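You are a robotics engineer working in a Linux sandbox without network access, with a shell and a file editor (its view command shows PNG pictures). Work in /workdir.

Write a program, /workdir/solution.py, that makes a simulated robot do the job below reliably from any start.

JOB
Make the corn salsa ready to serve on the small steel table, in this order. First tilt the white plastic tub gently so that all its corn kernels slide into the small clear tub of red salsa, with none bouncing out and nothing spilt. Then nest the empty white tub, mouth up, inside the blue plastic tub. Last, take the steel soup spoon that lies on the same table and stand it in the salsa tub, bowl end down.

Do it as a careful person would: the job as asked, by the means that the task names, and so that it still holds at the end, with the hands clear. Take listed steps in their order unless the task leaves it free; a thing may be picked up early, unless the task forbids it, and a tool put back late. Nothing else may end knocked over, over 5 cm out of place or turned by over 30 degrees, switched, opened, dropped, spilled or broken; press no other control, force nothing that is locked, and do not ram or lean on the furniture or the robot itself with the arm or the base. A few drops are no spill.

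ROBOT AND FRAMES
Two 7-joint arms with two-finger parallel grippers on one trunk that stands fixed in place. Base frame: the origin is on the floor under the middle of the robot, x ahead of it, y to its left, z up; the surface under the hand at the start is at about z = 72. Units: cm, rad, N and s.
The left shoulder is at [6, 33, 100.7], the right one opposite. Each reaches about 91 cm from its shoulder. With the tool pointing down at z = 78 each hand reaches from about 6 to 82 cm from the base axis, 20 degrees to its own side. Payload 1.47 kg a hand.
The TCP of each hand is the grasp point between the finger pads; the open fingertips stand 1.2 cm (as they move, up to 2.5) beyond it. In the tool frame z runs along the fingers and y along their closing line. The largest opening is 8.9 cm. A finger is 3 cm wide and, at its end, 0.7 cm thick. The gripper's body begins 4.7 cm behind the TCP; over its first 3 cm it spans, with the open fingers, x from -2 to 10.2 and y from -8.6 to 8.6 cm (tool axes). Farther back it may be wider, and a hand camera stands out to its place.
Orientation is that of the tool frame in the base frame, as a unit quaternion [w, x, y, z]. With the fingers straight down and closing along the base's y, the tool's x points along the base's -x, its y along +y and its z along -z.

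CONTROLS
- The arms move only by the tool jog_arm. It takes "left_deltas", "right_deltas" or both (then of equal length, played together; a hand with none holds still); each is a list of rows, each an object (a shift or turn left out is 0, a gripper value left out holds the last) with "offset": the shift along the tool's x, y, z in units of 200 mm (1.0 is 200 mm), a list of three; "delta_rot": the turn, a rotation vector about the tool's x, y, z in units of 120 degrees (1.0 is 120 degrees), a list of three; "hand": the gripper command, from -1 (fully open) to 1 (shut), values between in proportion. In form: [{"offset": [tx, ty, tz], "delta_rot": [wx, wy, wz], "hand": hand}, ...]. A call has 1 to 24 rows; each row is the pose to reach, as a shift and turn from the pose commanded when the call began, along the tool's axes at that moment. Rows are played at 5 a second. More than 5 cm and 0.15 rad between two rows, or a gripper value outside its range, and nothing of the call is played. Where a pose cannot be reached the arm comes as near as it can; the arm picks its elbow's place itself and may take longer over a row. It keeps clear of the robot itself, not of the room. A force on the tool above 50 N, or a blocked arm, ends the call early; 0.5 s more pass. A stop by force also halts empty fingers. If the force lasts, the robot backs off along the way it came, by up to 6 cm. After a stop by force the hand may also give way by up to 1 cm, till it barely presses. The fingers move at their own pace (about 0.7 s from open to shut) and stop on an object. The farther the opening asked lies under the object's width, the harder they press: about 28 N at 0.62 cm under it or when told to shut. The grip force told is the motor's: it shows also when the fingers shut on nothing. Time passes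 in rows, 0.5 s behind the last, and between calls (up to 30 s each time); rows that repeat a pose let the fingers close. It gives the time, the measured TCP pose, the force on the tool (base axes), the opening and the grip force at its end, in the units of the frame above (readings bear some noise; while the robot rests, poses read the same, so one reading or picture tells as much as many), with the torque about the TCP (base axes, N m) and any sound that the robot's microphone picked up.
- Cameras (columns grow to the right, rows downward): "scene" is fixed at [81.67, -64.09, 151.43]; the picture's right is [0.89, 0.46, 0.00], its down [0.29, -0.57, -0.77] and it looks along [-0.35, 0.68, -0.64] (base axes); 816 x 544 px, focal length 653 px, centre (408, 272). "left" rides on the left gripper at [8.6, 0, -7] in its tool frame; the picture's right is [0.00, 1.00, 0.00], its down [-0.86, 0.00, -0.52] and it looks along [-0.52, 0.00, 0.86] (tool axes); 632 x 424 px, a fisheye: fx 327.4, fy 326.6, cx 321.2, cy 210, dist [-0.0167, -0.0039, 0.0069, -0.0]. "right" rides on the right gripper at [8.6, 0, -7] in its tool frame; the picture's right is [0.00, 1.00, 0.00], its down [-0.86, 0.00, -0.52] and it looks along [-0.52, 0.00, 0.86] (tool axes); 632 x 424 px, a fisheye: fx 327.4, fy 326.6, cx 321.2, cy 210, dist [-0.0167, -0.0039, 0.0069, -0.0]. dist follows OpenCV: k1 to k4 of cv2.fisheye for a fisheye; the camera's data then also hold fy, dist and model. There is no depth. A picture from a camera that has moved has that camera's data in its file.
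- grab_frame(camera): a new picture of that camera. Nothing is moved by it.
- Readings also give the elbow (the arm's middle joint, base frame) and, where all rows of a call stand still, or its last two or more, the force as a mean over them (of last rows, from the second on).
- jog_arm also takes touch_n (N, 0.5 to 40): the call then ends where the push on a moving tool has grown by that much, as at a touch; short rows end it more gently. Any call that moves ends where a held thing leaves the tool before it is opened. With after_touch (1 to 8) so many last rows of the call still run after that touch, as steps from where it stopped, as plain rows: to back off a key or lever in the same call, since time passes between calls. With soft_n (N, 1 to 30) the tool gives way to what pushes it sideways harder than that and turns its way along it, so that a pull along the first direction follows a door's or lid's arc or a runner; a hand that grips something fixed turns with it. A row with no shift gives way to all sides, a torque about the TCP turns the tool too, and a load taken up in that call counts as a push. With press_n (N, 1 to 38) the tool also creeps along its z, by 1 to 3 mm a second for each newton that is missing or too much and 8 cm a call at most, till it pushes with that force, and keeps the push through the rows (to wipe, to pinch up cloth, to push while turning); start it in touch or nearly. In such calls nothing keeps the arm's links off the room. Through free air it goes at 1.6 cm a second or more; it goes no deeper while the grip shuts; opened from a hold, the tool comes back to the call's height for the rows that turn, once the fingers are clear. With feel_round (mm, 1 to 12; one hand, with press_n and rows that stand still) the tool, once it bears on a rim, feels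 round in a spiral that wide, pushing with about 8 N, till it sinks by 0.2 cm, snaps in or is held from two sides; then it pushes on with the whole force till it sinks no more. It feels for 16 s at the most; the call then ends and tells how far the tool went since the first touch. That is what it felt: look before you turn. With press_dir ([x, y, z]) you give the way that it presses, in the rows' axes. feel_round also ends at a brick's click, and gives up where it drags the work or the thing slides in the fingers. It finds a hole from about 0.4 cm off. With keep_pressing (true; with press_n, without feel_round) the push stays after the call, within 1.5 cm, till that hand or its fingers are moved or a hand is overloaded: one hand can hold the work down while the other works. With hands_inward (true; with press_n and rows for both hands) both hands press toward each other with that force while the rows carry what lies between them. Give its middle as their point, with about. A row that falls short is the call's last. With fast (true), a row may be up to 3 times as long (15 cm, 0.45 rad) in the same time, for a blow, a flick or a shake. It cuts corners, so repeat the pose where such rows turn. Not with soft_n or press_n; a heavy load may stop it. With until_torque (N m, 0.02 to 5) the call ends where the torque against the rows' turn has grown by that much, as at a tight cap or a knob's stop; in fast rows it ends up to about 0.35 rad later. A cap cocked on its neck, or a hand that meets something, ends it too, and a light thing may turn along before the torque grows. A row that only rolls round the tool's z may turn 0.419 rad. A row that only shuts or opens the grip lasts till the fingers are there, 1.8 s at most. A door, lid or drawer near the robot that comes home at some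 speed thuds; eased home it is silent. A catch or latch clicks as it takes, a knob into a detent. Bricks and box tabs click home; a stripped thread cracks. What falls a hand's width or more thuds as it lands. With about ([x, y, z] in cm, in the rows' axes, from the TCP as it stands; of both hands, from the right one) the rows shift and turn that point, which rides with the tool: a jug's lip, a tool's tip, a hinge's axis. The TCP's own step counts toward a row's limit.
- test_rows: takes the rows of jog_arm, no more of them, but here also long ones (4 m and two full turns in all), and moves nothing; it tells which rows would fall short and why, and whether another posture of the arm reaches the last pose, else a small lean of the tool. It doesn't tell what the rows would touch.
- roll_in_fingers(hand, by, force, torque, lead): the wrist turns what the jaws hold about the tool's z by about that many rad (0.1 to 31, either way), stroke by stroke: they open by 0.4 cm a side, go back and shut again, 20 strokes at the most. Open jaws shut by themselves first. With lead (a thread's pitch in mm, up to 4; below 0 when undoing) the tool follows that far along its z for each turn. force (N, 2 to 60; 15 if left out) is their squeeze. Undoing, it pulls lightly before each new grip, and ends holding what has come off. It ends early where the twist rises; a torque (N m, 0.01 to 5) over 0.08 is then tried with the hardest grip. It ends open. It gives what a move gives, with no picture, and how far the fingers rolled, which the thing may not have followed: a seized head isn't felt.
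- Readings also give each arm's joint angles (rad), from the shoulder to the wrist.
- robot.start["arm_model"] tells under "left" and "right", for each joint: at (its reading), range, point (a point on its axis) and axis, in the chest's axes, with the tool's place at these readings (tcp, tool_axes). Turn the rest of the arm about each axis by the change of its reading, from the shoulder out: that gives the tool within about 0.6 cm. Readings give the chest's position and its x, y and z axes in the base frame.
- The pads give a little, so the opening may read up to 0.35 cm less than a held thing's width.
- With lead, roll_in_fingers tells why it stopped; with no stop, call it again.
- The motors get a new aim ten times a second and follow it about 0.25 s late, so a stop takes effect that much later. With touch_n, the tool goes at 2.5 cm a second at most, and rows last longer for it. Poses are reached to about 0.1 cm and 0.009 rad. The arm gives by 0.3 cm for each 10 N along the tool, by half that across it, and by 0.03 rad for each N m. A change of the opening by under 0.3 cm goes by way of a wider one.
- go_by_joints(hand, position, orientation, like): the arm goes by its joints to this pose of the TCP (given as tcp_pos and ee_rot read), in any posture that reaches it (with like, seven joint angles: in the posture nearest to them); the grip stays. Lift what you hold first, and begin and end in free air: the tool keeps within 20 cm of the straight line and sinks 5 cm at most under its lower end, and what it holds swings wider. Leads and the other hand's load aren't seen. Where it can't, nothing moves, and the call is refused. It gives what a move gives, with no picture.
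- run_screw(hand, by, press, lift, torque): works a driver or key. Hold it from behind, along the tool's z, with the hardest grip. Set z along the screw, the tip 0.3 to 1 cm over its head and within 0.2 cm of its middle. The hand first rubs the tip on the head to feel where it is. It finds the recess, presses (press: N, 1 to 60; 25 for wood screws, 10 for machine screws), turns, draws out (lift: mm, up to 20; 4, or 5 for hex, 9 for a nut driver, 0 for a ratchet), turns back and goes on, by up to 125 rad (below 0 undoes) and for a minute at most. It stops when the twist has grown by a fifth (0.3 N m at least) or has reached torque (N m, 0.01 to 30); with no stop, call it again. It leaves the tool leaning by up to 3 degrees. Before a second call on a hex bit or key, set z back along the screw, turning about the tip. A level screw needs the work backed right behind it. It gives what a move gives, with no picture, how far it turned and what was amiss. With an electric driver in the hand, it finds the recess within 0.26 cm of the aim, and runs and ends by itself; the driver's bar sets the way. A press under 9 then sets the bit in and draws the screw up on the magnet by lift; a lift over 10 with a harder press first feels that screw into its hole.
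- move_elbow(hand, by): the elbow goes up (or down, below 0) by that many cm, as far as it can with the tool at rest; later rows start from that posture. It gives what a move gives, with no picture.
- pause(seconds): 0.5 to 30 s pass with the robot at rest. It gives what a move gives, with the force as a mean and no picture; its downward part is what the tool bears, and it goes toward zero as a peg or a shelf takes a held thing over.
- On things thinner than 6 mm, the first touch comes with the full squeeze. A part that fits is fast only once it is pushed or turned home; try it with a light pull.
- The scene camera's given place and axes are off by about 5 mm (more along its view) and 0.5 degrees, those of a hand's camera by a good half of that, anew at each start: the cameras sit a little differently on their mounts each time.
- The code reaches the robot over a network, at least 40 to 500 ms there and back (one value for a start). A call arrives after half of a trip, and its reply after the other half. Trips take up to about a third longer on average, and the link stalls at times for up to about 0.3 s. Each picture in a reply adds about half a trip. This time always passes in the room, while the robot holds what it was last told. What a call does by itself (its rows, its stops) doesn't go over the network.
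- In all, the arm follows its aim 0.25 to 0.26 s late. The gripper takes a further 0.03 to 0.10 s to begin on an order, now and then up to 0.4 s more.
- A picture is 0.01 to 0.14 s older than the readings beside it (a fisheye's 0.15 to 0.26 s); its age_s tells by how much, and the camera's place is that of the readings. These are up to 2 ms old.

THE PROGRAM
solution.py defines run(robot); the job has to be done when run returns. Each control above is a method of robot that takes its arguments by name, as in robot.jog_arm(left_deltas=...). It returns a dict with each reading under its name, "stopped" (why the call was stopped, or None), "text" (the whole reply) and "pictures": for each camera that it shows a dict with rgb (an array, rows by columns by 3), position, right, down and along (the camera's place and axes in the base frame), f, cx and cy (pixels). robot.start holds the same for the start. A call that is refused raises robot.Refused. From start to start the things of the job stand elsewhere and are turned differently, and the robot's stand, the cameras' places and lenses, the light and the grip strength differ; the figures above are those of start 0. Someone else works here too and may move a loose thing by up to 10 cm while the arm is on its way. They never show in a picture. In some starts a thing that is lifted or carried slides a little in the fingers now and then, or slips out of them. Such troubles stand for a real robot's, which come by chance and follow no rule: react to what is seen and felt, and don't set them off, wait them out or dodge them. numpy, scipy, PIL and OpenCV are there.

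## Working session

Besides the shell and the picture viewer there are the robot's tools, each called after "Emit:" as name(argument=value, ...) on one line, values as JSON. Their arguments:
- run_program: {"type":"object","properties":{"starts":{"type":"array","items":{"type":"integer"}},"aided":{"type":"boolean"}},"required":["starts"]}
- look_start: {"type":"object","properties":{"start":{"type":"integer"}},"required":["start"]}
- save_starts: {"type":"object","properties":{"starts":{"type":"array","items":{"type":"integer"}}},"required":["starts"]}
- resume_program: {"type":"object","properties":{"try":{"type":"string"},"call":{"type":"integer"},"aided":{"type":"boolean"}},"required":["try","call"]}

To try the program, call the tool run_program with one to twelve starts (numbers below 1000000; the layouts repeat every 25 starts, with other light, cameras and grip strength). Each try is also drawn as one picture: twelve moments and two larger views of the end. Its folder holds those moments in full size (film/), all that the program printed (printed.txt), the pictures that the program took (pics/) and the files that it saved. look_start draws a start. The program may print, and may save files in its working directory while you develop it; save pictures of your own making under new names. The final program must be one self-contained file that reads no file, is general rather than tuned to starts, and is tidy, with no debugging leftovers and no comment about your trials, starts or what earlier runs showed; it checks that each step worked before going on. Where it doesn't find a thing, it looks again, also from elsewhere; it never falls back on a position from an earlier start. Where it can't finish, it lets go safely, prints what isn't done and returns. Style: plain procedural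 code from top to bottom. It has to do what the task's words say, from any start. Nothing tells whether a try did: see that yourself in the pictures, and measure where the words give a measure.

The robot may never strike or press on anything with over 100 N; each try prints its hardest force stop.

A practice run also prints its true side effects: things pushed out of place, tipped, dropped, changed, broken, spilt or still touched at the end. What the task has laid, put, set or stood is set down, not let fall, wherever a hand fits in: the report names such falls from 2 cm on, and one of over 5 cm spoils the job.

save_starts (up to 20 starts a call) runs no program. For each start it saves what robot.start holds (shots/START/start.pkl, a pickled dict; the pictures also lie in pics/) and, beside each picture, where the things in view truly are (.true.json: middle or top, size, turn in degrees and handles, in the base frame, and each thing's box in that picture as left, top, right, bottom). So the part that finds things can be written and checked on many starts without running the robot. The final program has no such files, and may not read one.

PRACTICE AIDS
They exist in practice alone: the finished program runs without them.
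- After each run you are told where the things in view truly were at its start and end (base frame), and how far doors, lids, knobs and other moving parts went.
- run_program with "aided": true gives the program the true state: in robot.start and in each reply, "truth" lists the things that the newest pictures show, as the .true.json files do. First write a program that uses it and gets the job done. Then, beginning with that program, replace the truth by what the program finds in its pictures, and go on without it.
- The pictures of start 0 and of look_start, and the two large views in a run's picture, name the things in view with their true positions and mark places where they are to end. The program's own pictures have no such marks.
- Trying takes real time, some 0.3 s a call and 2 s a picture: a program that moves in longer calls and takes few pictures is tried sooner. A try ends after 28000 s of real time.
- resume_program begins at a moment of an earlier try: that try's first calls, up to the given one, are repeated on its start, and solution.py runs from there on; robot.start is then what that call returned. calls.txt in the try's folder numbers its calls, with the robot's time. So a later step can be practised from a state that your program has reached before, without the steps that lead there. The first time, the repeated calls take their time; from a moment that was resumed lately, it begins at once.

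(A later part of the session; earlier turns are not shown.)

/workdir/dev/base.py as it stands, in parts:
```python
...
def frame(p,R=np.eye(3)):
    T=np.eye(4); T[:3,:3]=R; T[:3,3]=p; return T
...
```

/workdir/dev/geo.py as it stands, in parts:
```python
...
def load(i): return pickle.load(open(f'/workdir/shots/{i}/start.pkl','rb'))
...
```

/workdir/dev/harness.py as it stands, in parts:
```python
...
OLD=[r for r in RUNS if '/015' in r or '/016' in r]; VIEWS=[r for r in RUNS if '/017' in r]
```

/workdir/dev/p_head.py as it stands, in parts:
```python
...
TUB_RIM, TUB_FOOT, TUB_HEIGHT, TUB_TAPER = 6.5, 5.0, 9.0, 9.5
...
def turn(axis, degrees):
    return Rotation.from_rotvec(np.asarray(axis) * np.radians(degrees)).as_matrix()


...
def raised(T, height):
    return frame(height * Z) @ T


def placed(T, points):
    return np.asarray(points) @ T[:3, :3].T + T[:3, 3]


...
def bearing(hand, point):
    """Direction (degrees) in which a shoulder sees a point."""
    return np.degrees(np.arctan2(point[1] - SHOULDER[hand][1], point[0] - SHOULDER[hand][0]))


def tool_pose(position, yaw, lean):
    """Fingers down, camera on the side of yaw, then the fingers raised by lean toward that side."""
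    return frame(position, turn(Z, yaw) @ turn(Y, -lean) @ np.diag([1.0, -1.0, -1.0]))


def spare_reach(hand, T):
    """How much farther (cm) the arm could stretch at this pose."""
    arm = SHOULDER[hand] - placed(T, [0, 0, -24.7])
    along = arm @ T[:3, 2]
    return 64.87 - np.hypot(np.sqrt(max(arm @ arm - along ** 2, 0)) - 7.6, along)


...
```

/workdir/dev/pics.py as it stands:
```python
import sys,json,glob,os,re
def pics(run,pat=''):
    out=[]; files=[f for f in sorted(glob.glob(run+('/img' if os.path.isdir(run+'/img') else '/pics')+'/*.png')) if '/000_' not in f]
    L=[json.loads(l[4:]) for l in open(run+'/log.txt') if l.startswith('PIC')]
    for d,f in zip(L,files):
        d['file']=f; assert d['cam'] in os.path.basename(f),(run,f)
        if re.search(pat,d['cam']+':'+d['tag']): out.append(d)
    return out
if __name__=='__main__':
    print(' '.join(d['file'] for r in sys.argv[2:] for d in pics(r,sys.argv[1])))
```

View /workdir/start0/pics/000_scene.png

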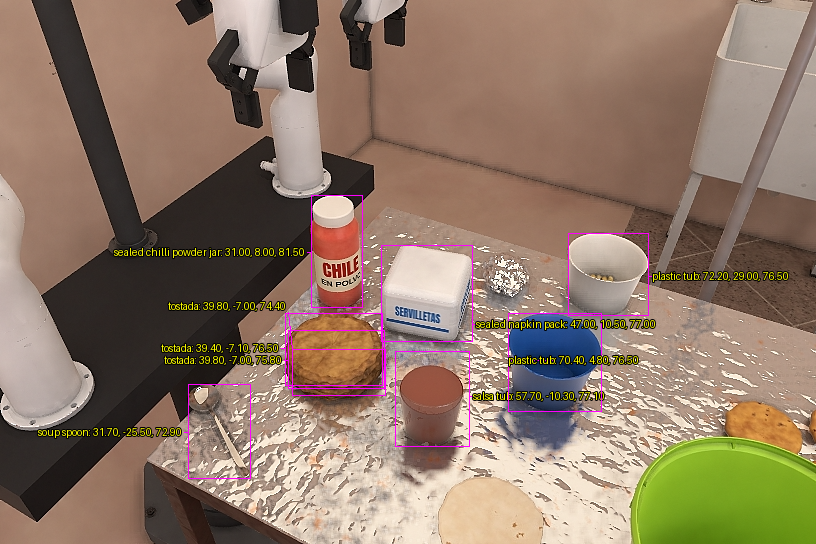

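```bash
ls -t /tmp/*.py | head -30
```

```text
/tmp/t18.py
/tmp/t17.py
/tmp/t16.py
/tmp/t13.py
/tmp/t15.py
/tmp/t14.py
/tmp/t12.py
/tmp/t9.py
/tmp/t11.py
/tmp/t10.py
/tmp/t8.py
/tmp/t6.py
/tmp/t7.py
/tmp/t5.py
/tmp/t2.py
/tmp/t4.py
/tmp/t3.py
/tmp/t1.py
/tmp/ls.py
```

```bash
cd /tmp; for f in t18 t17 t16 t15 t14 t13; do echo "#### $f"; cat $f.py; done
```

```text
#### t18
exec(open('/workdir/dev/harness.py').read())
np.set_printoptions(linewidth=200,suppress=True)
HELD=strokes(ring(6.64,-.05),ring(6.27,.2),ring(6.12,-.6),ring(5.03,-8.8))
print('finger calibration at the ready poses')
CORRECT=False; E=[];Q=[]
for r in VIEWS:
  for d,p in cases('left:survey|view[03]',[r]):
    K=np.array(d['tcp']); p=prepared(p,np.zeros((424,632),bool))
    T=fit([p],FINGERS,K,[.3,.3,.3,0,0,0],blurs=(6,4,3,2,1.4,1,.7,.5)); Q.append((quality([p],FINGERS,T),calib(r,d['cam'])[1])); E.append((inv(K)@T)[:3,3]-calib(r,d['cam'])[0])
print(np.min(Q,0),np.mean(Q,0),np.mean(E,0).round(2),np.abs(E).max(0).round(2))
CORRECT=True
print('salsa during the pour')
for tag in('pour66','pour86','pour96','pour116'):
  R=[]
  for d,p in cases('left:'+tag+'$',[r for r in OLD if r[-2:]!='25']):
    p=prepared(p,(p['clear']<.5)|patch(p,placed(np.array(d['tcp'])@inv(np.array(d['H'])),TUB_BODY)))
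    S=frame([*d['truth']['salsa'][0][:2],82.2])
    T=fit([p],SALSA,S,[.4,.4,.05,0,0,0]); vis=sample(p['clear'],project(p,placed(T,SALSA[:,0]))).mean()
    s=cv2.GaussianBlur(p['shades'],(0,0),1.5); red=s[...,0]-1.6*s[...,1]+.6*s[...,2]
    m=patch(p,placed(S,ring(3.8,-2.1)))&(p['clear']>0)
    R.append([quality([p],SALSA,T),vis,np.linalg.norm((T-S)[:2,3]),(red[m]>.22).mean(),np.median(red[m]),m.sum()])
  print(tag,np.min(R,0).round(2),np.max(R,0).round(2))
print('nested')
for tag in ('nested','end'):
 R=[]
 for d,p in cases('left:'+tag+'$',OLD):
    B=frame([*d['truth']['blue'][0][:2],84.1]); T=fit([p],HELD,B,[.3,.3,.6,2,2,0],blurs=(6,4,3,2,1.4,1,.7))
    R.append([quality([p],HELD,T),*(T-B)[:3,3],np.degrees(np.arccos(min(1,T[2,2]))),d['truth']['white'][1]])
 print(tag,np.min(R,0).round(2),np.max(R,0).round(2))
print('standing spoon')
UP=[O[O[:,0,0]<0] for O in HANDLE]
for tag in('right:stood','right:end','right:survey2'):
  R=[]
  for d,p in cases(tag+'$',OLD):
    S=np.r_[d['truth']['salsa'][0][:2],82.2]; way=bearing('right',S)+35
    O=placed(frame([-1.5,0,-9.7],turn(Z,180)@turn(Y,62))@frame(-SPOON_TIP),np.concatenate(UP))
    best=max((fit([p],O,frame(S,turn(Z,way+a)),[.6,.4,.3,3,3,8],blurs=(6,4,3,2,1.4,1,.7)) for a in(0,-20,20)),key=lambda T:quality([p],O,T))
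    R.append(np.sqrt(np.prod([max(0,quality([p],o,best)) for o in np.split(O,2)])))
  print(tag,np.round(R,2))
for r in OLD: d=pics(r,'right:end')[0]; S=np.array(d['truth']['salsa'][0]); print(placed(frame([0,0,0],turn(Z,-bearing('right',S)-35)),np.array(d['truth']['spoon'][0])-S).round(1),d['truth']['spoon'][1],end=' ')
#### t17
exec(open('/workdir/dev/harness.py').read())
ims=[]
for r in OLD:
  out=[]; H=None
  for d,p in cases('right:(spoonheld|spoonfar|salsa_look2|spoonover)$',[r]):
    K=np.array(d['tcp']); H0=np.array(d['H']); H=H0 if H is None else H
    O=placed(inv(H),np.concatenate(HANDLE)); pad=frame([0,0,2.0])
    O=placed(inv(pad),O)
    F=[fit([p],O,K@pad,s,blurs=b) for s,b in (([.1,.08,.1,.3,1,.5],(2,1.4,1,.7)),([.5,.08,.15,.3,8,.5],(6,4,3,2,1.4,1,.7)))]
    F=max(F,key=lambda f:quality([p],O,f)); q=quality([p],O,F)
    T=F@inv(pad)@inv(H)
    c,tilt,_=d['truth']['spoon']
    T0=K@inv(H0)
    f=lambda T:(np.linalg.norm(placed(T,[0,0,.9])-c),np.degrees(np.arccos(min(1,T[2,2])))-tilt)
    out.append('%.2f %.1f %+3.0f (%.1f %+3.0f)'%(q,*f(T),*f(T0)))
    if d['tag']=='salsa_look2': ims.append(label(draw(p,np.concatenate(HANDLE)[::2],T,(255,0,0))[100:,220:420].copy(),r[-2:]))
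  print(r[-2:],' | '.join(out))
montage(ims,8)
#### t16
exec(open('/workdir/dev/harness.py').read())
HELD=strokes(ring(6.64,-.05),ring(6.27,.2),ring(6.12,-.6),ring(5.03,-8.8))
ims=[]
for r in OLD:
  out=[]; H=None
  for d,p in cases('left:(held|pour96|pour106|pour116|pour126|blue_look)$',[r]):
    K=np.array(d['tcp']); H0=np.array(d['H']); H=H0 if H is None else H
    O=placed(inv(H),HELD)
    F=[fit([p],O,K,s,blurs=b) for s,b in (([.1,.08,.1,.5,1,.5],(2,1.4,1,.7)),([.5,.05,.5,.3,6,.3],(8,6,4,3,2,1.4,1,.7)))]
    F=max(F,key=lambda f:quality([p],O,f))
    T=F@inv(H); H=inv(T)@K
    inside=patch(p,placed(T,ring(6.0,0)))&(p['clear']>0)
    s=cv2.GaussianBlur(p['shades'],(0,0),2); y=s[...,0]-s[...,2]
    base=np.percentile(y[inside],30)
    m=inside&(y>base+.15)
    out.append('%s %d/%d (%.2f)'%(d['tag'][-3:],m.sum(),(inside&(y>base+.25)).sum(),y[inside].max()-base))
    if d['tag'] in('pour106','pour116') and 0<m.sum()<3000 and len(ims)<12: im=p['rgb'].copy(); im=np.uint8(255*(im/255)**.6); im[cv2.Canny(np.uint8(m)*255,50,100)>0]=[255,0,0]; ims.append(label(im[80:,:400].copy(),r[-2:]+d['tag']))
  print(r[-2:],' | '.join(out))
montage(ims,4)
#### t15
exec(open('/workdir/dev/harness.py').read())
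C=[c for c in cases('left:(held|salsa_look|pour126|blue_look)$',[r for r in OLD if r[-2:] in '26 28 29 31 33 36 37 38 39'])]
RINGS=[(6.62,-.1),(6.25,0),(4.8,-8.7)]
Ts=[]
for d,p in C:
    T=np.array(d['tcp'])@inv(np.array(d['H'])); T[:3,3]+=d['truth']['white'][0]-placed(T,[0,0,-4.5]); Ts.append(T)
for it in range(3):
    O=strokes(*[ring(*x) for x in RINGS])
    F=[fit([p],O,T,[.08,.08,.08,.4,.4,0],blurs=(2,1.4,1,.7)) for (d,p),T in zip(C,Ts)]
    print('mean shift',np.mean([(inv(T)@f)[:3,3] for T,f in zip(Ts,F)],0).round(2),'q',np.mean([[quality([p],strokes(ring(*x)),f) for x in RINGS] for (d,p),f in zip(C,F)],0).round(2))
    ims=[]
    for (r0,z0) in ((6.4,-.2),(4.8,-8.6)):
        rs=r0+np.arange(-.6,.61,.04); zs=z0+np.arange(.8,-.81,-.05); M=np.zeros((len(zs),len(rs)))
        for (d,p),f in zip(C,F):
            for j,r in enumerate(rs): M[:,j]+=agreement([p],strokes(ring(r,0)),np.array([f@frame([0,0,z]) for z in zs]),.7)
        M/=len(C); pk=np.argwhere((M==cv2.dilate(M,np.ones((5,5))))&(M>.4*M.max()))
        print([(round(rs[j],2),round(zs[i],2),round(M[i,j],1)) for i,j in pk])
        pk=sorted(pk,key=lambda x:-M[x[0],x[1]])
        if r0>6:
            for k,sel in enumerate((lambda r:r>6.45,lambda r:r<6.45)): i,j=[x for x in pk if sel(rs[x[1]])][0]; RINGS[k]=(rs[j],zs[i])
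        else: RINGS[2]=(rs[pk[0][1]],zs[pk[0][0]])
print(RINGS)
#### t14
exec(open('/workdir/dev/harness.py').read())
ims=[]
for r,tag in ((OLD[0],'salsa_look'),(OLD[0],'pour96'),(OLD[0],'blue_look'),(OLD[5],'held$'),(OLD[5],'pour126'),(OLD[5],'blue_look')):
    d,p=next(cases('left:'+tag,[r]))
    K=np.array(d['tcp']); H=np.array(d['H'])
    O=placed(inv(H),TUB)
    F=fit([p],O,K,[.6,.1,.6,1,7,1],blurs=(10,7,5,4,3,2,1.4,1,.7))
    print(quality([p],O,F),quality([p],O,K),(inv(K)@F)[:3,3].round(2),np.degrees(Rotation.from_matrix((inv(K)@F)[:3,:3]).as_rotvec()).round(1))
    im=np.uint8(p['rgb']*.6+100*np.hypot(p['edges'][...,0],p['edges'][...,1])[...,None].clip(0,1))
    draw(p,strokes(ring(6.65,0),ring(4.75,-8.7))[::2],K@inv(H),(0,255,0),im); draw(p,TUB[::2],F@inv(H),(255,0,0),im); ims.append(im[60:,:400])
montage(ims,3,630)
#### t13
exec(open('/workdir/dev/harness.py').read())
HELD=strokes(ring(6.64,-.25),ring(6.27,0),ring(6.12,-.8),ring(5.03,-9.0))
ims=[]
for r in OLD:
  out=[]; H=None
  for d,p in cases('left:(held|salsa_look|pour66|pour96|pour126|blue_look|blue_over)$',[r]):
    K=np.array(d['tcp']); H0=np.array(d['H']); H=H0 if H is None else H
    O=placed(inv(H),HELD)
    F=[fit([p],O,K,s,blurs=b) for s,b in (([.1,.08,.1,.5,1,.5],(2,1.4,1,.7)),([.5,.05,.5,.3,6,.3],(8,6,4,3,2,1.4,1,.7)))]
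    F=max(F,key=lambda f:quality([p],O,f)); q=quality([p],O,F)
    T=F@inv(H); H=inv(T)@K
    c,tilt,_=d['truth']['white']
    e=np.linalg.norm(placed(T,[0,0,-4.5])-c); et=np.degrees(np.arccos(T[2,2]))-tilt
    T0=K@inv(H0); e0=np.linalg.norm(placed(T0,[0,0,-4.5])-c)
    out.append('%.2f %.1f(%.1f) %+.0f'%(q,e,e0,et))
  D=H0@inv(H)
  print(r[-2:],' | '.join(out),D[:3,3].round(1),np.degrees(Rotation.from_matrix(D[:3,:3]).as_rotvec()).round(0))
```

```bash
cd /tmp; for f in t12 t11 t10 t9 t8 t7; do echo "#### $f"; cat $f.py; done
```

```text
#### t12
exec(open('/workdir/dev/harness.py').read())
def colours(p,pts):
    m=patch(p,pts)&(p['clear']>0); s=cv2.GaussianBlur(p['shades'],(0,0),1.5)[m]
    if not len(s): return np.zeros(2)
    return np.median(np.c_[s[:,0]-s[:,1],s[:,1]-s[:,2]],axis=0)
import collections
R=collections.defaultdict(list)
for d,p in cases('left:survey$'):
    for O,h,names,mouth in((TUB,81,('white','blue'),ring(6,0)),(SALSA,82.2,('salsa',),ring(4,-2.1))):
        got=set()
        for T in sweep([p],[O],h,[70,3],38,cell=.16):
            T=fit([p],O,T,[.2,.2,.2,0,0,0],blurs=(2,1.4,1,.7)); q=quality([p],O,T)
            nm=[k for k in names if np.hypot(*(T[:2,3]-d['truth'][k][0][:2]))<1.5 and k not in got]
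            k=nm[0] if nm else 'other'+names[0]; got.add(k)
            R[k].append([q,*colours(p,placed(T,mouth)),*(T[:2,3]-(d['truth'][k][0][:2] if nm else 0))])
for k,v in R.items():
    v=np.array(v); print(k,len(v),'min',v.min(0).round(2),'max',v.max(0).round(2))
    if 'other' in k: print(v[np.argsort(-v[:,0])[:10]].round(2))
#### t11
exec(open('/workdir/dev/harness.py').read())
D={tag:[(d,p) for d,p in cases('right:'+tag+'$',OLD) if np.linalg.norm(placed(inv(frame([*d['truth']['spoon'][0][:2],72],turn(Z,d['truth']['spoon'][2]))),np.array(d['tcp'])[:3,3])[:2]-[-3.7,0])<1] for tag in('spoon14','spoon8','spoon2')}
for LINE,NEAR,SM,RB,EDGE_FLOOR in [(0,5,.9,3,.008),(2,5,.9,3,.008),(4,5,.9,3,.008),(2,3,.9,3,.008),(2,3,.7,3,.008),(2,5,.7,3,.008),(2,3,.9,5,.008),(2,3,.9,3,.004),(2,3,.9,3,.016),(3,3,1.2,4,.006)]:
 rng=np.random.default_rng(1); out=''
 for tag in D:
  Q=[];N=[]
  for d,p in D[tag]:
    p=prepared(p,p['clear']<.5)
    t,tilt,yaw=d['truth']['spoon']; TT=frame([t[0],t[1],72],turn(Z,yaw))
    def run(G):
        T=fit([p],np.concatenate(SPOON),G,[.3,.2,.1,0,0,1.5],blurs=(3,2,1.4,1,.7)); return np.sqrt(np.prod([max(0,quality([p],O,T)) for O in HANDLE]))
    Q.append(run(TT@frame(rng.normal(0,[.2,.2,0]),turn(Z,rng.normal(0,1)))))
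    for k in range(3):
        N.append(run(TT@frame([rng.uniform(-4,4),rng.choice([-1,1])*rng.uniform(2,5),0],turn(Z,rng.normal(0,10)))))
  out+=' | %s true %s null %s d=%.1f'%(tag,np.percentile(Q,[0,10,50]).round(2),np.percentile(N,[50,90,100]).round(2),(np.mean(Q)-np.mean(N))/(np.std(Q)+np.std(N)))
 print(LINE,NEAR,SM,RB,EDGE_FLOOR,out)
#### t10
exec(open('/workdir/dev/harness.py').read())
rng=np.random.default_rng(1)
for tag in ('spoon14','spoon8','spoon2'):
  E=[];Q=[];N=[];NA=[]
  for d,p in cases('right:'+tag+'$',OLD):
    t,tilt,yaw=d['truth']['spoon']; TT=frame([t[0],t[1],72],turn(Z,yaw))
    if np.linalg.norm(placed(inv(TT),np.array(d['tcp'])[:3,3])[:2]-[-3.7,0])>1: continue
    def run(G):
        T=fit([p],np.concatenate(SPOON),G,[.3,.2,.1,0,0,1.5]); return T,[quality([p],O,T) for O in SPOON]
    for k in range(2):
        T,q=run(TT@frame(rng.normal(0,[.2,.2,0]),turn(Z,rng.normal(0,1))))
        D=inv(TT)@T; E.append([*placed(D,[-3.3,0,0])-[-3.3,0,0],np.degrees(np.arctan2(D[1,0],D[0,0]))]); Q.append(q)
        if min(q[:2])<.2 or abs(E[-1][1])>.3: print('  ',tag,d['run'],tilt,np.round(q,2),np.round(E[-1],2))
    for k in range(4):
        a=rng.uniform(0,360); N.append(run(TT@frame(rng.uniform(2,6)*heading(a),turn(Z,rng.normal(0,15))))[1])
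    for dx in (-4,-2,2,4):
        T,q=run(TT@frame([dx,0,0])); NA.append([dx,placed(inv(TT),T[:3,3])[0],min(q[:2])])
  E,Q,N,NA=map(np.array,(E,Q,N,NA))
  print(tag,'err mean',E.mean(0).round(2),'sd',E.std(0).round(2),'max',abs(E).max(0).round(2),'q',Q.mean(0).round(2),'minside',np.percentile(Q[:,:2].min(1),[0,10,50]).round(2),'null',np.percentile(N[:,:2].min(1),[50,90,97,100]).round(2))
  for dx in (-4,-2,2,4): m=NA[NA[:,0]==dx]; print('   along',dx,np.percentile(m[:,1],[10,50,90]).round(1),np.percentile(m[:,2],[10,50,90]).round(2))
#### t9
exec(open('/workdir/dev/harness.py').read())
for sel in ('[045]','[245]','[1345]'):
  print(sel)
  for r in VIEWS:
    C=list(cases('view'+sel,[r])); P=[p for d,p in C]; d=C[0][0]
    t,tilt,yaw=d['truth']['spoon']; t0=time.time()
    TT=frame([t[0],t[1],72],turn(Z,yaw))
    c=sweep(P,SPOON,72,[42,-24],20,range(0,360,2),6)
    R=[fit(P,np.concatenate(SPOON),T,[.15,.1,.1,0,0,1],blurs=(1.4,1,.7,.5)) for T in c]
    R=[(T,*[max(0,quality(P,O,T)) for O in SPOON]) for T in R]
    ok=lambda T: np.linalg.norm(T[:3,3]-TT[:3,3])<1.5 and apart(T,TT)[1]<.17
    sc=lambda x: np.prod(x[1:])**(1/3)
    best=lambda L: max(L,key=sc,default=(TT,0,0,0))
    g,b=best([x for x in R if ok(x[0])]),best([x for x in R if not ok(x[0])])
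    print(' %s:%2.0f/%2.0f'%(d['run'][-2:],100*sc(g),100*sc(b)),end='' if sc(g)>1.2*sc(b) else '!!')
    if sel=='[0456]': print(placed(inv(TT),g[0][:3,3]).round(2),np.round(g[1:],2),np.round(b[1:],2),'%.1f'%np.degrees(apart(g[0],TT)[1]),'%.1fs'%(time.time()-t0))
  print()
#### t8
exec(open('/workdir/dev/harness.py').read())
x,y=np.meshgrid(np.linspace(-11,11,440),np.linspace(4,-4,160))
G=np.dstack([x,y,np.interp(x,[-8.85,-7,-5,-3,0,2,3.2,4.3],[.3,.2,.45,.85,1.4,1.7,1.55,1.2])])
ims=[]
for r in RUNS:
  if r[-2:] not in '26 29 31 33 34 35 36 37 39'.split(): continue
  for tag in ('right:survey2','right:spoon14'):
    d,p=next(cases(tag+'$',[r]))
    t,tilt,yaw=d['truth']['spoon']
    T=frame([t[0],t[1],72],turn(Z,yaw))
    px=project(p,placed(T,G))
    e=sample(p['edges'],px); 
    ims+=[label(sample(p['rgb'],px),d['run'][-2:]),np.dstack([np.uint8(np.clip(np.hypot(e[...,0],e[...,1])*280,0,255))]*3)]
montage(ims,4)
#### t7
exec(open('/workdir/dev/harness.py').read())
x,y=np.meshgrid(np.linspace(-10,10,800),np.linspace(3,-3,240))
G=np.dstack([x,y,np.interp(x,SPOON_PROFILE[0],SPOON_PROFILE[1])])
ims=[]
for tag in ('right:survey2','right:spoon14','right:spoon8','right:spoon2'):
  A=[];B=[]
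  for d,p in cases(tag+'$'):
    t,tilt,yaw=d['truth']['spoon']
    if tilt>3: continue
    T,q=fit(p,SPOON_OUTLINE,frame([t[0],t[1],72],turn(Z,yaw)),[.05,.1,0,0,0,.4],blurs=(2,1.4,1,.7,.5))
    px=project(p,placed(T,G))
    A.append(sample(np.float32(np.hypot(p['edges'][...,0],p['edges'][...,1])),px)); B.append(sample(p['rgb'],px))
  m=np.uint8(np.clip(np.mean(A,0)*450,0,255)); m=np.dstack([m]*3)
  for a,b in SPOON_OUTLINE[::2]: cv2.circle(m,(int(400+40*a[0]),int(120-40*a[1])),1,(255,0,0),-1)
  ims+=[m,np.uint8(np.mean(B,0))]
montage(ims,2)
```

```bash
cd /workdir/data; grep -h -A2 "left the tool" 01[56]*/log.txt | cut -c1-220; echo; grep -h "^touch\|^tip\|^nest rise\|^side" 01[56]*/log.txt | sort | cut -c1-60 | awk '{printf "%s; ", $0}'; echo; python3 -c "
import pickle,numpy as np
s=pickle.load(open('/workdir/shots/0/start.pkl','rb'))
for h in ('left','right'): print([j['range'] for j in s['arm_model'][h]['joints']] if 'joints' in s['arm_model'][h] else s['arm_model'][h])
print({k:type(v) for k,v in s['pictures']['left'].items()})
"
```

```text
nest rise 3.6224137323719106; nest rise 3.7794268218425913; nest rise 3.804846523183784; nest rise 3.8136477072492454; nest rise 3.8342984416462116; nest rise 3.888825167585793; nest rise 3.9025328998108364; nest rise 3.913186582347322; nest rise 3.919387502145568; nest rise 3.9314600217079203; nest rise 4.061421965876235; nest rise 5.121849954915476; nest rise 5.200063638778843; nest rise 5.3081852619801; nest rise 7.3770804484203865; side 25; side 25; side 25; side 25; side 25; side 25; side 25; side 25; side 25; side 25; side 25; side 25; side 25; side 25; side 25; tip [ 51.86294395 -21.32961078  72.43563392]; tip [ 52.23746634 -23.75288234  72.64823599]; tip [ 52.57475101 -16.11518753  72.40285421]; tip [ 53.19871382 -15.5479931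   72.46245838]; tip [ 54.87203212 -13.60942169  72.52393231]; tip [ 57.29603571 -11.0794944   72.30945473]; tip [ 66.89438718 -13.55960644  72.34712889]; tip [51.97497131 -7.45257842 72.61555257]; tip [52.04275494 -9.40955616 72.25194201]; tip [52.04836102 -7.45107478 72.34770776]; tip [52.88486215 -5.73473493 72.52008734]; tip [55.2256885  -7.62761919 72.48640648]; tip [57.23111503 -1.61061822 72.30446715]; tip [60.83659604 -3.89360655 72.63670474]; tip [69.09345898 -2.88678725 72.6245706 ]; touch 0.009999999999990905; touch 0.009999999999990905; touch 0.01999999999999602; touch 0.01999999999999602; touch 0.01999999999999602; touch 0.01999999999999602; touch 0.01999999999999602; touch 0.01999999999999602; touch 0.01999999999999602; touch 0.030000000000001137; touch 0.030000000000001137; touch 0.030000000000001137; touch 0.030000000000001137; touch 0.030000000000001137; touch 0.030000000000001137; 
{'at': [1.19328, -0.44855, -0.4674, 1.87728, -0.19757, 1.66819, -2.39424], 'range': [[-3.05433, 3.05433], [-2.02458, 2.05949], [-3.05433, 3.05433], [-0.05236, 3.15905], [-3.05433, 3.05433], [-1.65806, 3.10669], [-3.05433, 3.05433]], 'point': [[6.0, 33.0, 0.0], [6.0, 33.0, 0.0], [1.32, 44.81, 26.4], [5.07, 41.76, 28.43], [30.57, 20.22, 39.33], [30.57, 20.22, 39.33], [36.15, 15.05, 29.63]], 'axis': [[0.0, 0.0, -1.0], [0.9296, 0.3686, 0.0], [0.1599, -0.4031, -0.9011], [0.6802, 0.7065, -0.1954], [-0.7302, 0.6762, -0.0973], [0.6794, 0.7337, 0.0], [0.0, 0.0001, 1.0]], 'slides': [False, False, False, False, False, False, False], 'tcp': [36.15, 15.05, 14.65], 'tool_axes': [[-1.0, -0.0003, 0.0], [-0.0003, 1.0, -0.0001], [0.0, -0.0001, -1.0]]}
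{'at': [0.8039, -0.22794, -0.15429, 1.63118, -0.03613, 1.73538, -2.49442], 'range': [[-3.05433, 3.05433], [-2.02458, 2.05949], [-3.05433, 3.05433], [-0.05236, 3.15905], [-3.05433, 3.05433], [-1.65806, 3.10669], [-3.05433, 3.05433]], 'point': [[6.0, -33.0, 0.0], [6.0, -33.0, 0.0], [1.41, -37.77, 28.54], [5.49, -34.69, 29.71], [31.59, -15.29, 42.97], [31.59, -15.29, 42.97], [37.66, -10.71, 33.27]], 'axis': [[0.0, 0.0, 1.0], [-0.7201, 0.6939, 0.0], [-0.1568, -0.1627, 0.9741], [-0.6076, 0.7935, 0.0347], [0.7867, 0.5952, 0.164], [-0.6032, 0.7976, -0.0009], [0.0007, -0.0006, -1.0]], 'slides': [False, False, False, False, False, False, False], 'tcp': [37.67, -10.72, 18.29], 'tool_axes': [[-1.0, -0.0004, -0.0007], [-0.0004, 1.0, -0.0006], [0.0007, -0.0006, -1.0]]}
{'position': <class 'numpy.ndarray'>, 'right': <class 'numpy.ndarray'>, 'down': <class 'numpy.ndarray'>, 'along': <class 'numpy.ndarray'>, 'f': <class 'float'>, 'cx': <class 'float'>, 'cy': <class 'float'>, 'fy': <class 'float'>, 'dist': <class 'numpy.ndarray'>, 'model': <class 'str'>, 'age_s': <class 'float'>, 'rgb': <class 'numpy.ndarray'>}
```

```bash
cd /workdir; cat > /tmp/u1.py <<'E'
exec(open('/workdir/dev/harness.py').read())
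def rim_grip(lean):
    r=np.radians(lean)
    return frame([0,-6.1,0],turn(X,TUB_TAPER))@tool_pose([-.008*lean,0,2.45*np.cos(r)+1.5*np.sin(r)-4.0],0,lean)
def upright(P,H):
    w=placed(H,[0,0,-24.7]); return frame(P,turn(Z,bearing('left',P)-np.degrees(np.arctan2(-w[1],-w[0]))))
for r in OLD:
    t=pics(r,'left:survey')[0]['truth']; W,B,S,P=[np.array(t[k][0]) for k in('white','blue','salsa','spoon')]
    e=pics(r,'right:spoon0')[-1]['truth']['spoon']
    H=rim_grip(35)
    print(r[-2:],W[:2],B[:2],S[:2],P[:2],t['spoon'][2],e[0][:2],e[2],'WB %.0f BS %.0f SP %.0f'%tuple(np.linalg.norm((a-b)[:2]) for a,b in((W,B),(B,S),(S,P))),
      'reachW',[round(spare_reach('left',raised(upright([*W[:2],81],H)@H,h)),1) for h in(0,13)],'reachB',[round(spare_reach('left',upright([*B[:2],h],rim_grip(a))@rim_grip(a)),1) for a in (35,20,10) for h in(84,92)])
E
python3 /tmp/u1.py
```

```text
26 [75.7 25.8] [75.8  5.5] [57.7 -0.8] [ 48.7 -27.6] -51.0 [48.7, -27.6] -51.0 WB 20 BS 19 SP 28 reachW [np.float64(18.0), np.float64(17.6)] reachB [np.float64(13.3), np.float64(13.0), np.float64(9.9), np.float64(9.0), np.float64(7.9), np.float64(6.8)]
28 [82.6 29.8] [77. 12.] [69.6 -2. ] [ 43.7 -22. ] 146.0 [43.7, -21.9] 146.0 WB 19 BS 16 SP 33 reachW [np.float64(11.4), np.float64(11.1)] reachB [np.float64(14.3), np.float64(13.9), np.float64(10.9), np.float64(10.0), np.float64(8.9), np.float64(7.7)]
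30 [75.1 18.1] [75.1 -1.3] [ 52.9 -23.1] [ 31.9 -34.6] -14.0 [31.9, -34.5] -14.0 WB 19 BS 31 SP 24 reachW [np.float64(17.4), np.float64(17.0)] reachB [np.float64(11.2), np.float64(10.9), np.float64(7.8), np.float64(6.9), np.float64(5.8), np.float64(4.7)]
32 [91.4 24.2] [81.2  5.7] [61.2 -3.1] [ 33.3 -30.4] -149.0 [33.3, -30.4] -149.0 WB 21 BS 22 SP 39 reachW [np.float64(2.3), np.float64(2.0)] reachB [np.float64(8.3), np.float64(8.0), np.float64(5.0), np.float64(4.1), np.float64(2.9), np.float64(1.9)]
25 [72.2 29. ] [70.4  4.8] [ 57.7 -10.3] [ 31.7 -25.5] 152.0 [37.9, -24.3] 147.0 WB 24 BS 20 SP 30 reachW [np.float64(21.7), np.float64(21.3)] reachB [np.float64(18.0), np.float64(17.7), np.float64(14.6), np.float64(13.6), np.float64(12.6), np.float64(11.4)]
27 [90.5 26. ] [68.  10.8] [ 52.5 -20.6] [ 31.3 -26.3] 39.0 [31.3, -26.3] 39.0 WB 27 BS 35 SP 22 reachW [np.float64(3.3), np.float64(3.0)] reachB [np.float64(22.4), np.float64(22.1), np.float64(19.1), np.float64(18.0), np.float64(17.1), np.float64(15.7)]
29 [75.6 26.8] [75.5  2.9] [52.5 -6.6] [ 44.8 -22.2] -3.0 [44.8, -22.1] -4.0 WB 24 BS 25 SP 17 reachW [np.float64(18.2), np.float64(17.8)] reachB [np.float64(12.6), np.float64(12.3), np.float64(9.2), np.float64(8.3), np.float64(7.2), np.float64(6.1)]
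31 [73.9 28.2] [79.7 10. ] [55.6 -6.8] [ 45.3 -23.2] 179.0 [40.9, -18.1] 175.0 WB 19 BS 29 SP 19 reachW [np.float64(20.0), np.float64(19.6)] reachB [np.float64(11.1), np.float64(10.8), np.float64(7.7), np.float64(6.9), np.float64(5.7), np.float64(4.6)]
33 [80.8 24.3] [74.2  4.6] [ 53.1 -15.2] [ 46.7 -25.1] -4.0 [46.7, -25.1] -5.0 WB 21 BS 29 SP 12 reachW [np.float64(12.8), np.float64(12.4)] reachB [np.float64(14.4), np.float64(14.1), np.float64(11.1), np.float64(10.1), np.float64(9.1), np.float64(7.9)]
34 [85.1 21.1] [73.6 -3.4] [ 55.4 -12.7] [ 48.3 -28.6] -179.0 [38.8, -28.2] -179.0 WB 27 BS 20 SP 17 reachW [np.float64(8.1), np.float64(7.8)] reachB [np.float64(11.5), np.float64(11.2), np.float64(8.2), np.float64(7.3), np.float64(6.2), np.float64(5.0)]
35 [76.2 25.1] [70.4 -0.5] [ 53.8 -14.8] [ 39.8 -30.7] -19.0 [39.8, -30.6] -18.0 WB 26 BS 22 SP 21 reachW [np.float64(17.4), np.float64(17.0)] reachB [np.float64(15.7), np.float64(15.4), np.float64(12.4), np.float64(11.4), np.float64(10.3), np.float64(9.1)]
36 [80.9 26.7] [70.7  3. ] [52.5 -6.6] [ 38.9 -28. ] -19.0 [38.9, -28.0] -19.0 WB 26 BS 21 SP 25 reachW [np.float64(12.9), np.float64(12.6)] reachB [np.float64(17.0), np.float64(16.6), np.float64(13.6), np.float64(12.6), np.float64(11.6), np.float64(10.4)]
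37 [72.4 33. ] [70.9  8.4] [52.5 -8.5] [ 46.5 -25.7] 169.0 [46.5, -25.7] 168.0 WB 25 BS 25 SP 18 reachW [np.float64(21.6), np.float64(21.2)] reachB [np.float64(18.9), np.float64(18.5), np.float64(15.5), np.float64(14.5), np.float64(13.5), np.float64(12.2)]
38 [77.  24.7] [74.5  3.1] [ 67.5 -12.9] [ 37.9 -32.5] 162.0 [37.9, -32.6] 162.0 WB 22 BS 17 SP 36 reachW [np.float64(16.6), np.float64(16.2)] reachB [np.float64(13.6), np.float64(13.2), np.float64(10.2), np.float64(9.3), np.float64(8.2), np.float64(7.0)]
39 [76.9 22.5] [71.6  1.9] [53.2 -4.8] [ 34.  -26.7] 179.0 [34.0, -26.7] 179.0 WB 21 BS 20 SP 29 reachW [np.float64(16.4), np.float64(16.0)] reachB [np.float64(15.7), np.float64(15.4), np.float64(12.3), np.float64(11.4), np.float64(10.3), np.float64(9.1)]
```

```bash
cd /workdir; grep -rh "left the tool" runs/*/log.txt runs/*/printed.txt | cut -c1-220 | head; grep -l spoonlost data/*/log.txt; grep -h -B6 -A1 spoonlost data/*/log.txt | cut -c1-200 | grep -v '^PIC' | head -20; grep -h -B1 '"tag": "held0"\|"tag": "spoon0"' data/*/log.txt | grep -o " \(left\|right\) .* w [0-9.]*" | awk '{printf "%s %s; ", $1, $NF}'; sed -n 1,12p runs/016_start25/calls.txt | cut -c1-200
```

```text
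STOP stopped in row 3 (right hand): the held thing left the tool; the commanded pose is now the
STOP stopped in row 3 (right hand): the held thing left the tool; the commanded pose is now the
STOP stopped in row 1 (right hand): the held thing left the tool; the commanded pose is now the
STOP stopped in row 6 (right hand): the held thing left the tool; the commanded pose is now the
STOP stopped in row 6 (right hand): the held thing left the tool; the commanded pose is now the
STOP stopped in row 8 (left hand): the held thing left the tool; the commanded pose is now the measured one
left 0.93; right 1.02; left 0.96; right 1.03; left 0.98; right 1.05; left 0.98; right 1.02; left 0.88; right 1.03; left 0.96; right 1.04; left 0.97; right 1.05; left 0.95; right 1.05; left 0.96; right 1.05; left 0.92; right 1.03; left 0.94; right 1.04; left 0.86; right 1.06; left 0.95; right 1.04; left 0.99; right 1.03; left 0.96; right 1.06; 1 2.3 s jog_arm
2 7.9 s jog_arm
3 10.7 s jog_arm
4 12.9 s jog_arm
5 14.6 s jog_arm
6 20.2 s jog_arm
7 22.6 s jog_arm
8 24.6 s jog_arm
9 24.8 s grab_frame
10 25.2 s grab_frame
11 25.6 s grab_frame
12 29.0 s jog_arm
```

```bash
cd /workdir; grep -l "left the tool" runs/*/printed.txt runs/*/log.txt; f=$(grep -l "left hand): the held thing left" runs/*/printed.txt runs/*/log.txt| head -1); grep -B6 -A5 "left the tool" $f | cut -c1-260; f=$(grep -l "right hand): the held thing left" runs/*/printed.txt | head -1); grep -B3 -A4 "left the tool" $f | cut -c1-260
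```

```text
runs/004_start0/printed.txt
runs/010_start5/log.txt
runs/011_start9/log.txt
runs/012_start3/log.txt
runs/012_start9/log.txt
right t 2.2 pos [41.02, -24.02, 95.11] err 0.11 0.003 F [-0.8, 0.2, -0.2] T [0.0, -0.01, -0.02] w 8.89 0.1 q [0.997, -0.895, -0.833, 2.756, -0.724, 0.745, -3.035] [] []
left t 7.6 pos [68.27, 24.0, 92.98] err 0.14 0.002 F [0.2, 1.0, 0.7] T [-0.03, 0.0, -0.02] w 3.57 0.0 q [0.679, 0.323, -0.534, 2.028, 1.194, 0.288, -1.494] [] []
left t 9.9 pos [68.39, 23.79, 81.07] err 0.13 0.003 F [-0.3, -1.1, 0.7] T [0.01, 0.01, -0.02] w 3.57 0.1 q [0.552, 0.583, -0.387, 1.927, 1.82, 0.278, -2.07] [] []
grip 0.92 27.4 [0.5, -0.2, 0.5] [0.11, -0.06, -0.01]
STOP stopped in row 8 (left hand): the held thing left the tool; the commanded pose is now the measured one
left t 15.0 pos [68.46, 23.88, 92.85] err 0.19 0.005 F [0.8, 0.6, -0.1] T [0.0, -0.01, 0.0] w 0.01 22.4 q [0.658, 0.328, -0.513, 2.019, 1.178, 0.291, -1.478] [] []
[('plastic', [73.9, 31.3, 76.5], 0, [72.0, 81.0]), ('salsa t', [57.7, -10.3, 77.1], 0, [72.0, 82.2]), ('plastic', [70.4, 4.8, 76.5], 0, [72.0, 81.0]), ('soup sp', [31.7, -25.5, 72.9], 0, [72.0, 73.8])]
STOP stopped in row 20 (right hand): the force on the tool passed its limit at 50 N (the readings are from after the stop) (hand on the other arm); the commanded pose is now the measured one
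left t 20.3 pos [49.39, -21.22, 91.9] err 0.88 0.009 F [-0.4, -0.2, -0.1] T [0.0, -0.05, 0.0] w 0.01 23.1 q [1.833, 0.834, -1.031, 1.768, 0.698, 0.33, -0.08] [] []
[('plastic', [73.9, 31.3, 76.5], 0, [72.0, 81.0]), ('salsa t', [57.7, -10.3, 77.1], 0, [72.0, 82.2]), ('plastic', [70.4, 4.8, 76.5], 0, [72.0, 81.0]), ('soup sp', [31.7, -25.5, 72.9], 0, [72.0, 73.8])]
```

```bash
cd /workdir; for f in runs/010_start5 runs/011_start9 runs/012_start3 runs/012_start9; do echo $f; grep -B1 -A2 "left the tool" $f/log.txt | cut -c1-230; done
```

```text
runs/010_start5
  PIC right [('plast', [75.1, 18.1, 76.5], 0, 20.0), ('salsa', [52.9, -23.1, 77.1], 0, -80.0), ('plast', [75.1, -1.3, 76.5], 0, 42.0), ('soup ', [31.9, -34.6, 72.9], 1, -14.0)]
STOP stopped in row 3 (right hand): the held thing left the tool; the commanded pose is now the
right 33.9 [26.82, -33.38, 76.39] err 1.1 0.0 Fz -0.2 w 0.02 q [1.9, -0.4, -1.6, 2.7, 2.3, -0.5, 1.2] elb 128
  PIC right [('plast', [75.1, 18.1, 76.5], 0, 20.0), ('salsa', [52.9, -23.1, 77.1], 0, -80.0), ('plast', [75.1, -1.3, 76.5], 0, 42.0), ('soup ', [32.0, -34.4, 72.9], 13, -16.0)]
runs/011_start9
  PIC right [('plast', [85.1, 21.1, 76.5], 0, 76.0), ('salsa', [55.4, -12.7, 77.1], 0, -164.0), ('plast', [73.6, -3.4, 76.5], 0, -12.0), ('soup ', [46.9, -23.6, 72.9], 0, 173.0)]
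STOP stopped in row 3 (right hand): the held thing left the tool; the commanded pose is now the
right 27.4 [47.38, -23.87, 77.64] err 3.0 0.01 Fz -0.5 w 0.0 q [0.1, 0.2, 0.1, 2.4, -0.0, 0.5, 0.3] elb 128
grip 2.9 0.0
--
  PIC right [('plast', [85.1, 21.1, 76.5], 0, 76.0), ('salsa', [55.4, -12.7, 77.1], 0, -164.0), ('plast', [73.6, -3.4, 76.5], 0, -12.0), ('soup ', [47.2, -23.3, 72.9], 1, 173.0)]
STOP stopped in row 1 (right hand): the held thing left the tool; the commanded pose is now the
right 38.9 [49.43, -23.77, 78.49] err 3.9 0.0 Fz -0.3 w 0.0 q [0.1, 0.2, 0.1, 2.3, -0.0, 0.6, 0.4] elb 128
grip 2.86 0.1
runs/012_start3
grip 0.89 21.3
STOP stopped in row 6 (right hand): the held thing left the tool; the commanded pose is now the
right 86.4 [53.74, -22.32, 80.77] err 0.1 0.0 Fz 0.4 w 0.0 q [-0.2, 0.4, 0.4, 2.0, -0.0, 0.8, 0.9] elb 126
HELD 1.0 0.0
runs/012_start9
grip 1.02 27.8
STOP stopped in row 6 (right hand): the held thing left the tool; the commanded pose is now the
right 62.1 [52.44, -28.5, 80.08] err 0.7 0.0 Fz 1.0 w 0.02 q [0.1, 0.4, 0.0, 2.1, 0.0, 0.9, 0.1] elb 126
HELD 3.2 0.02
```

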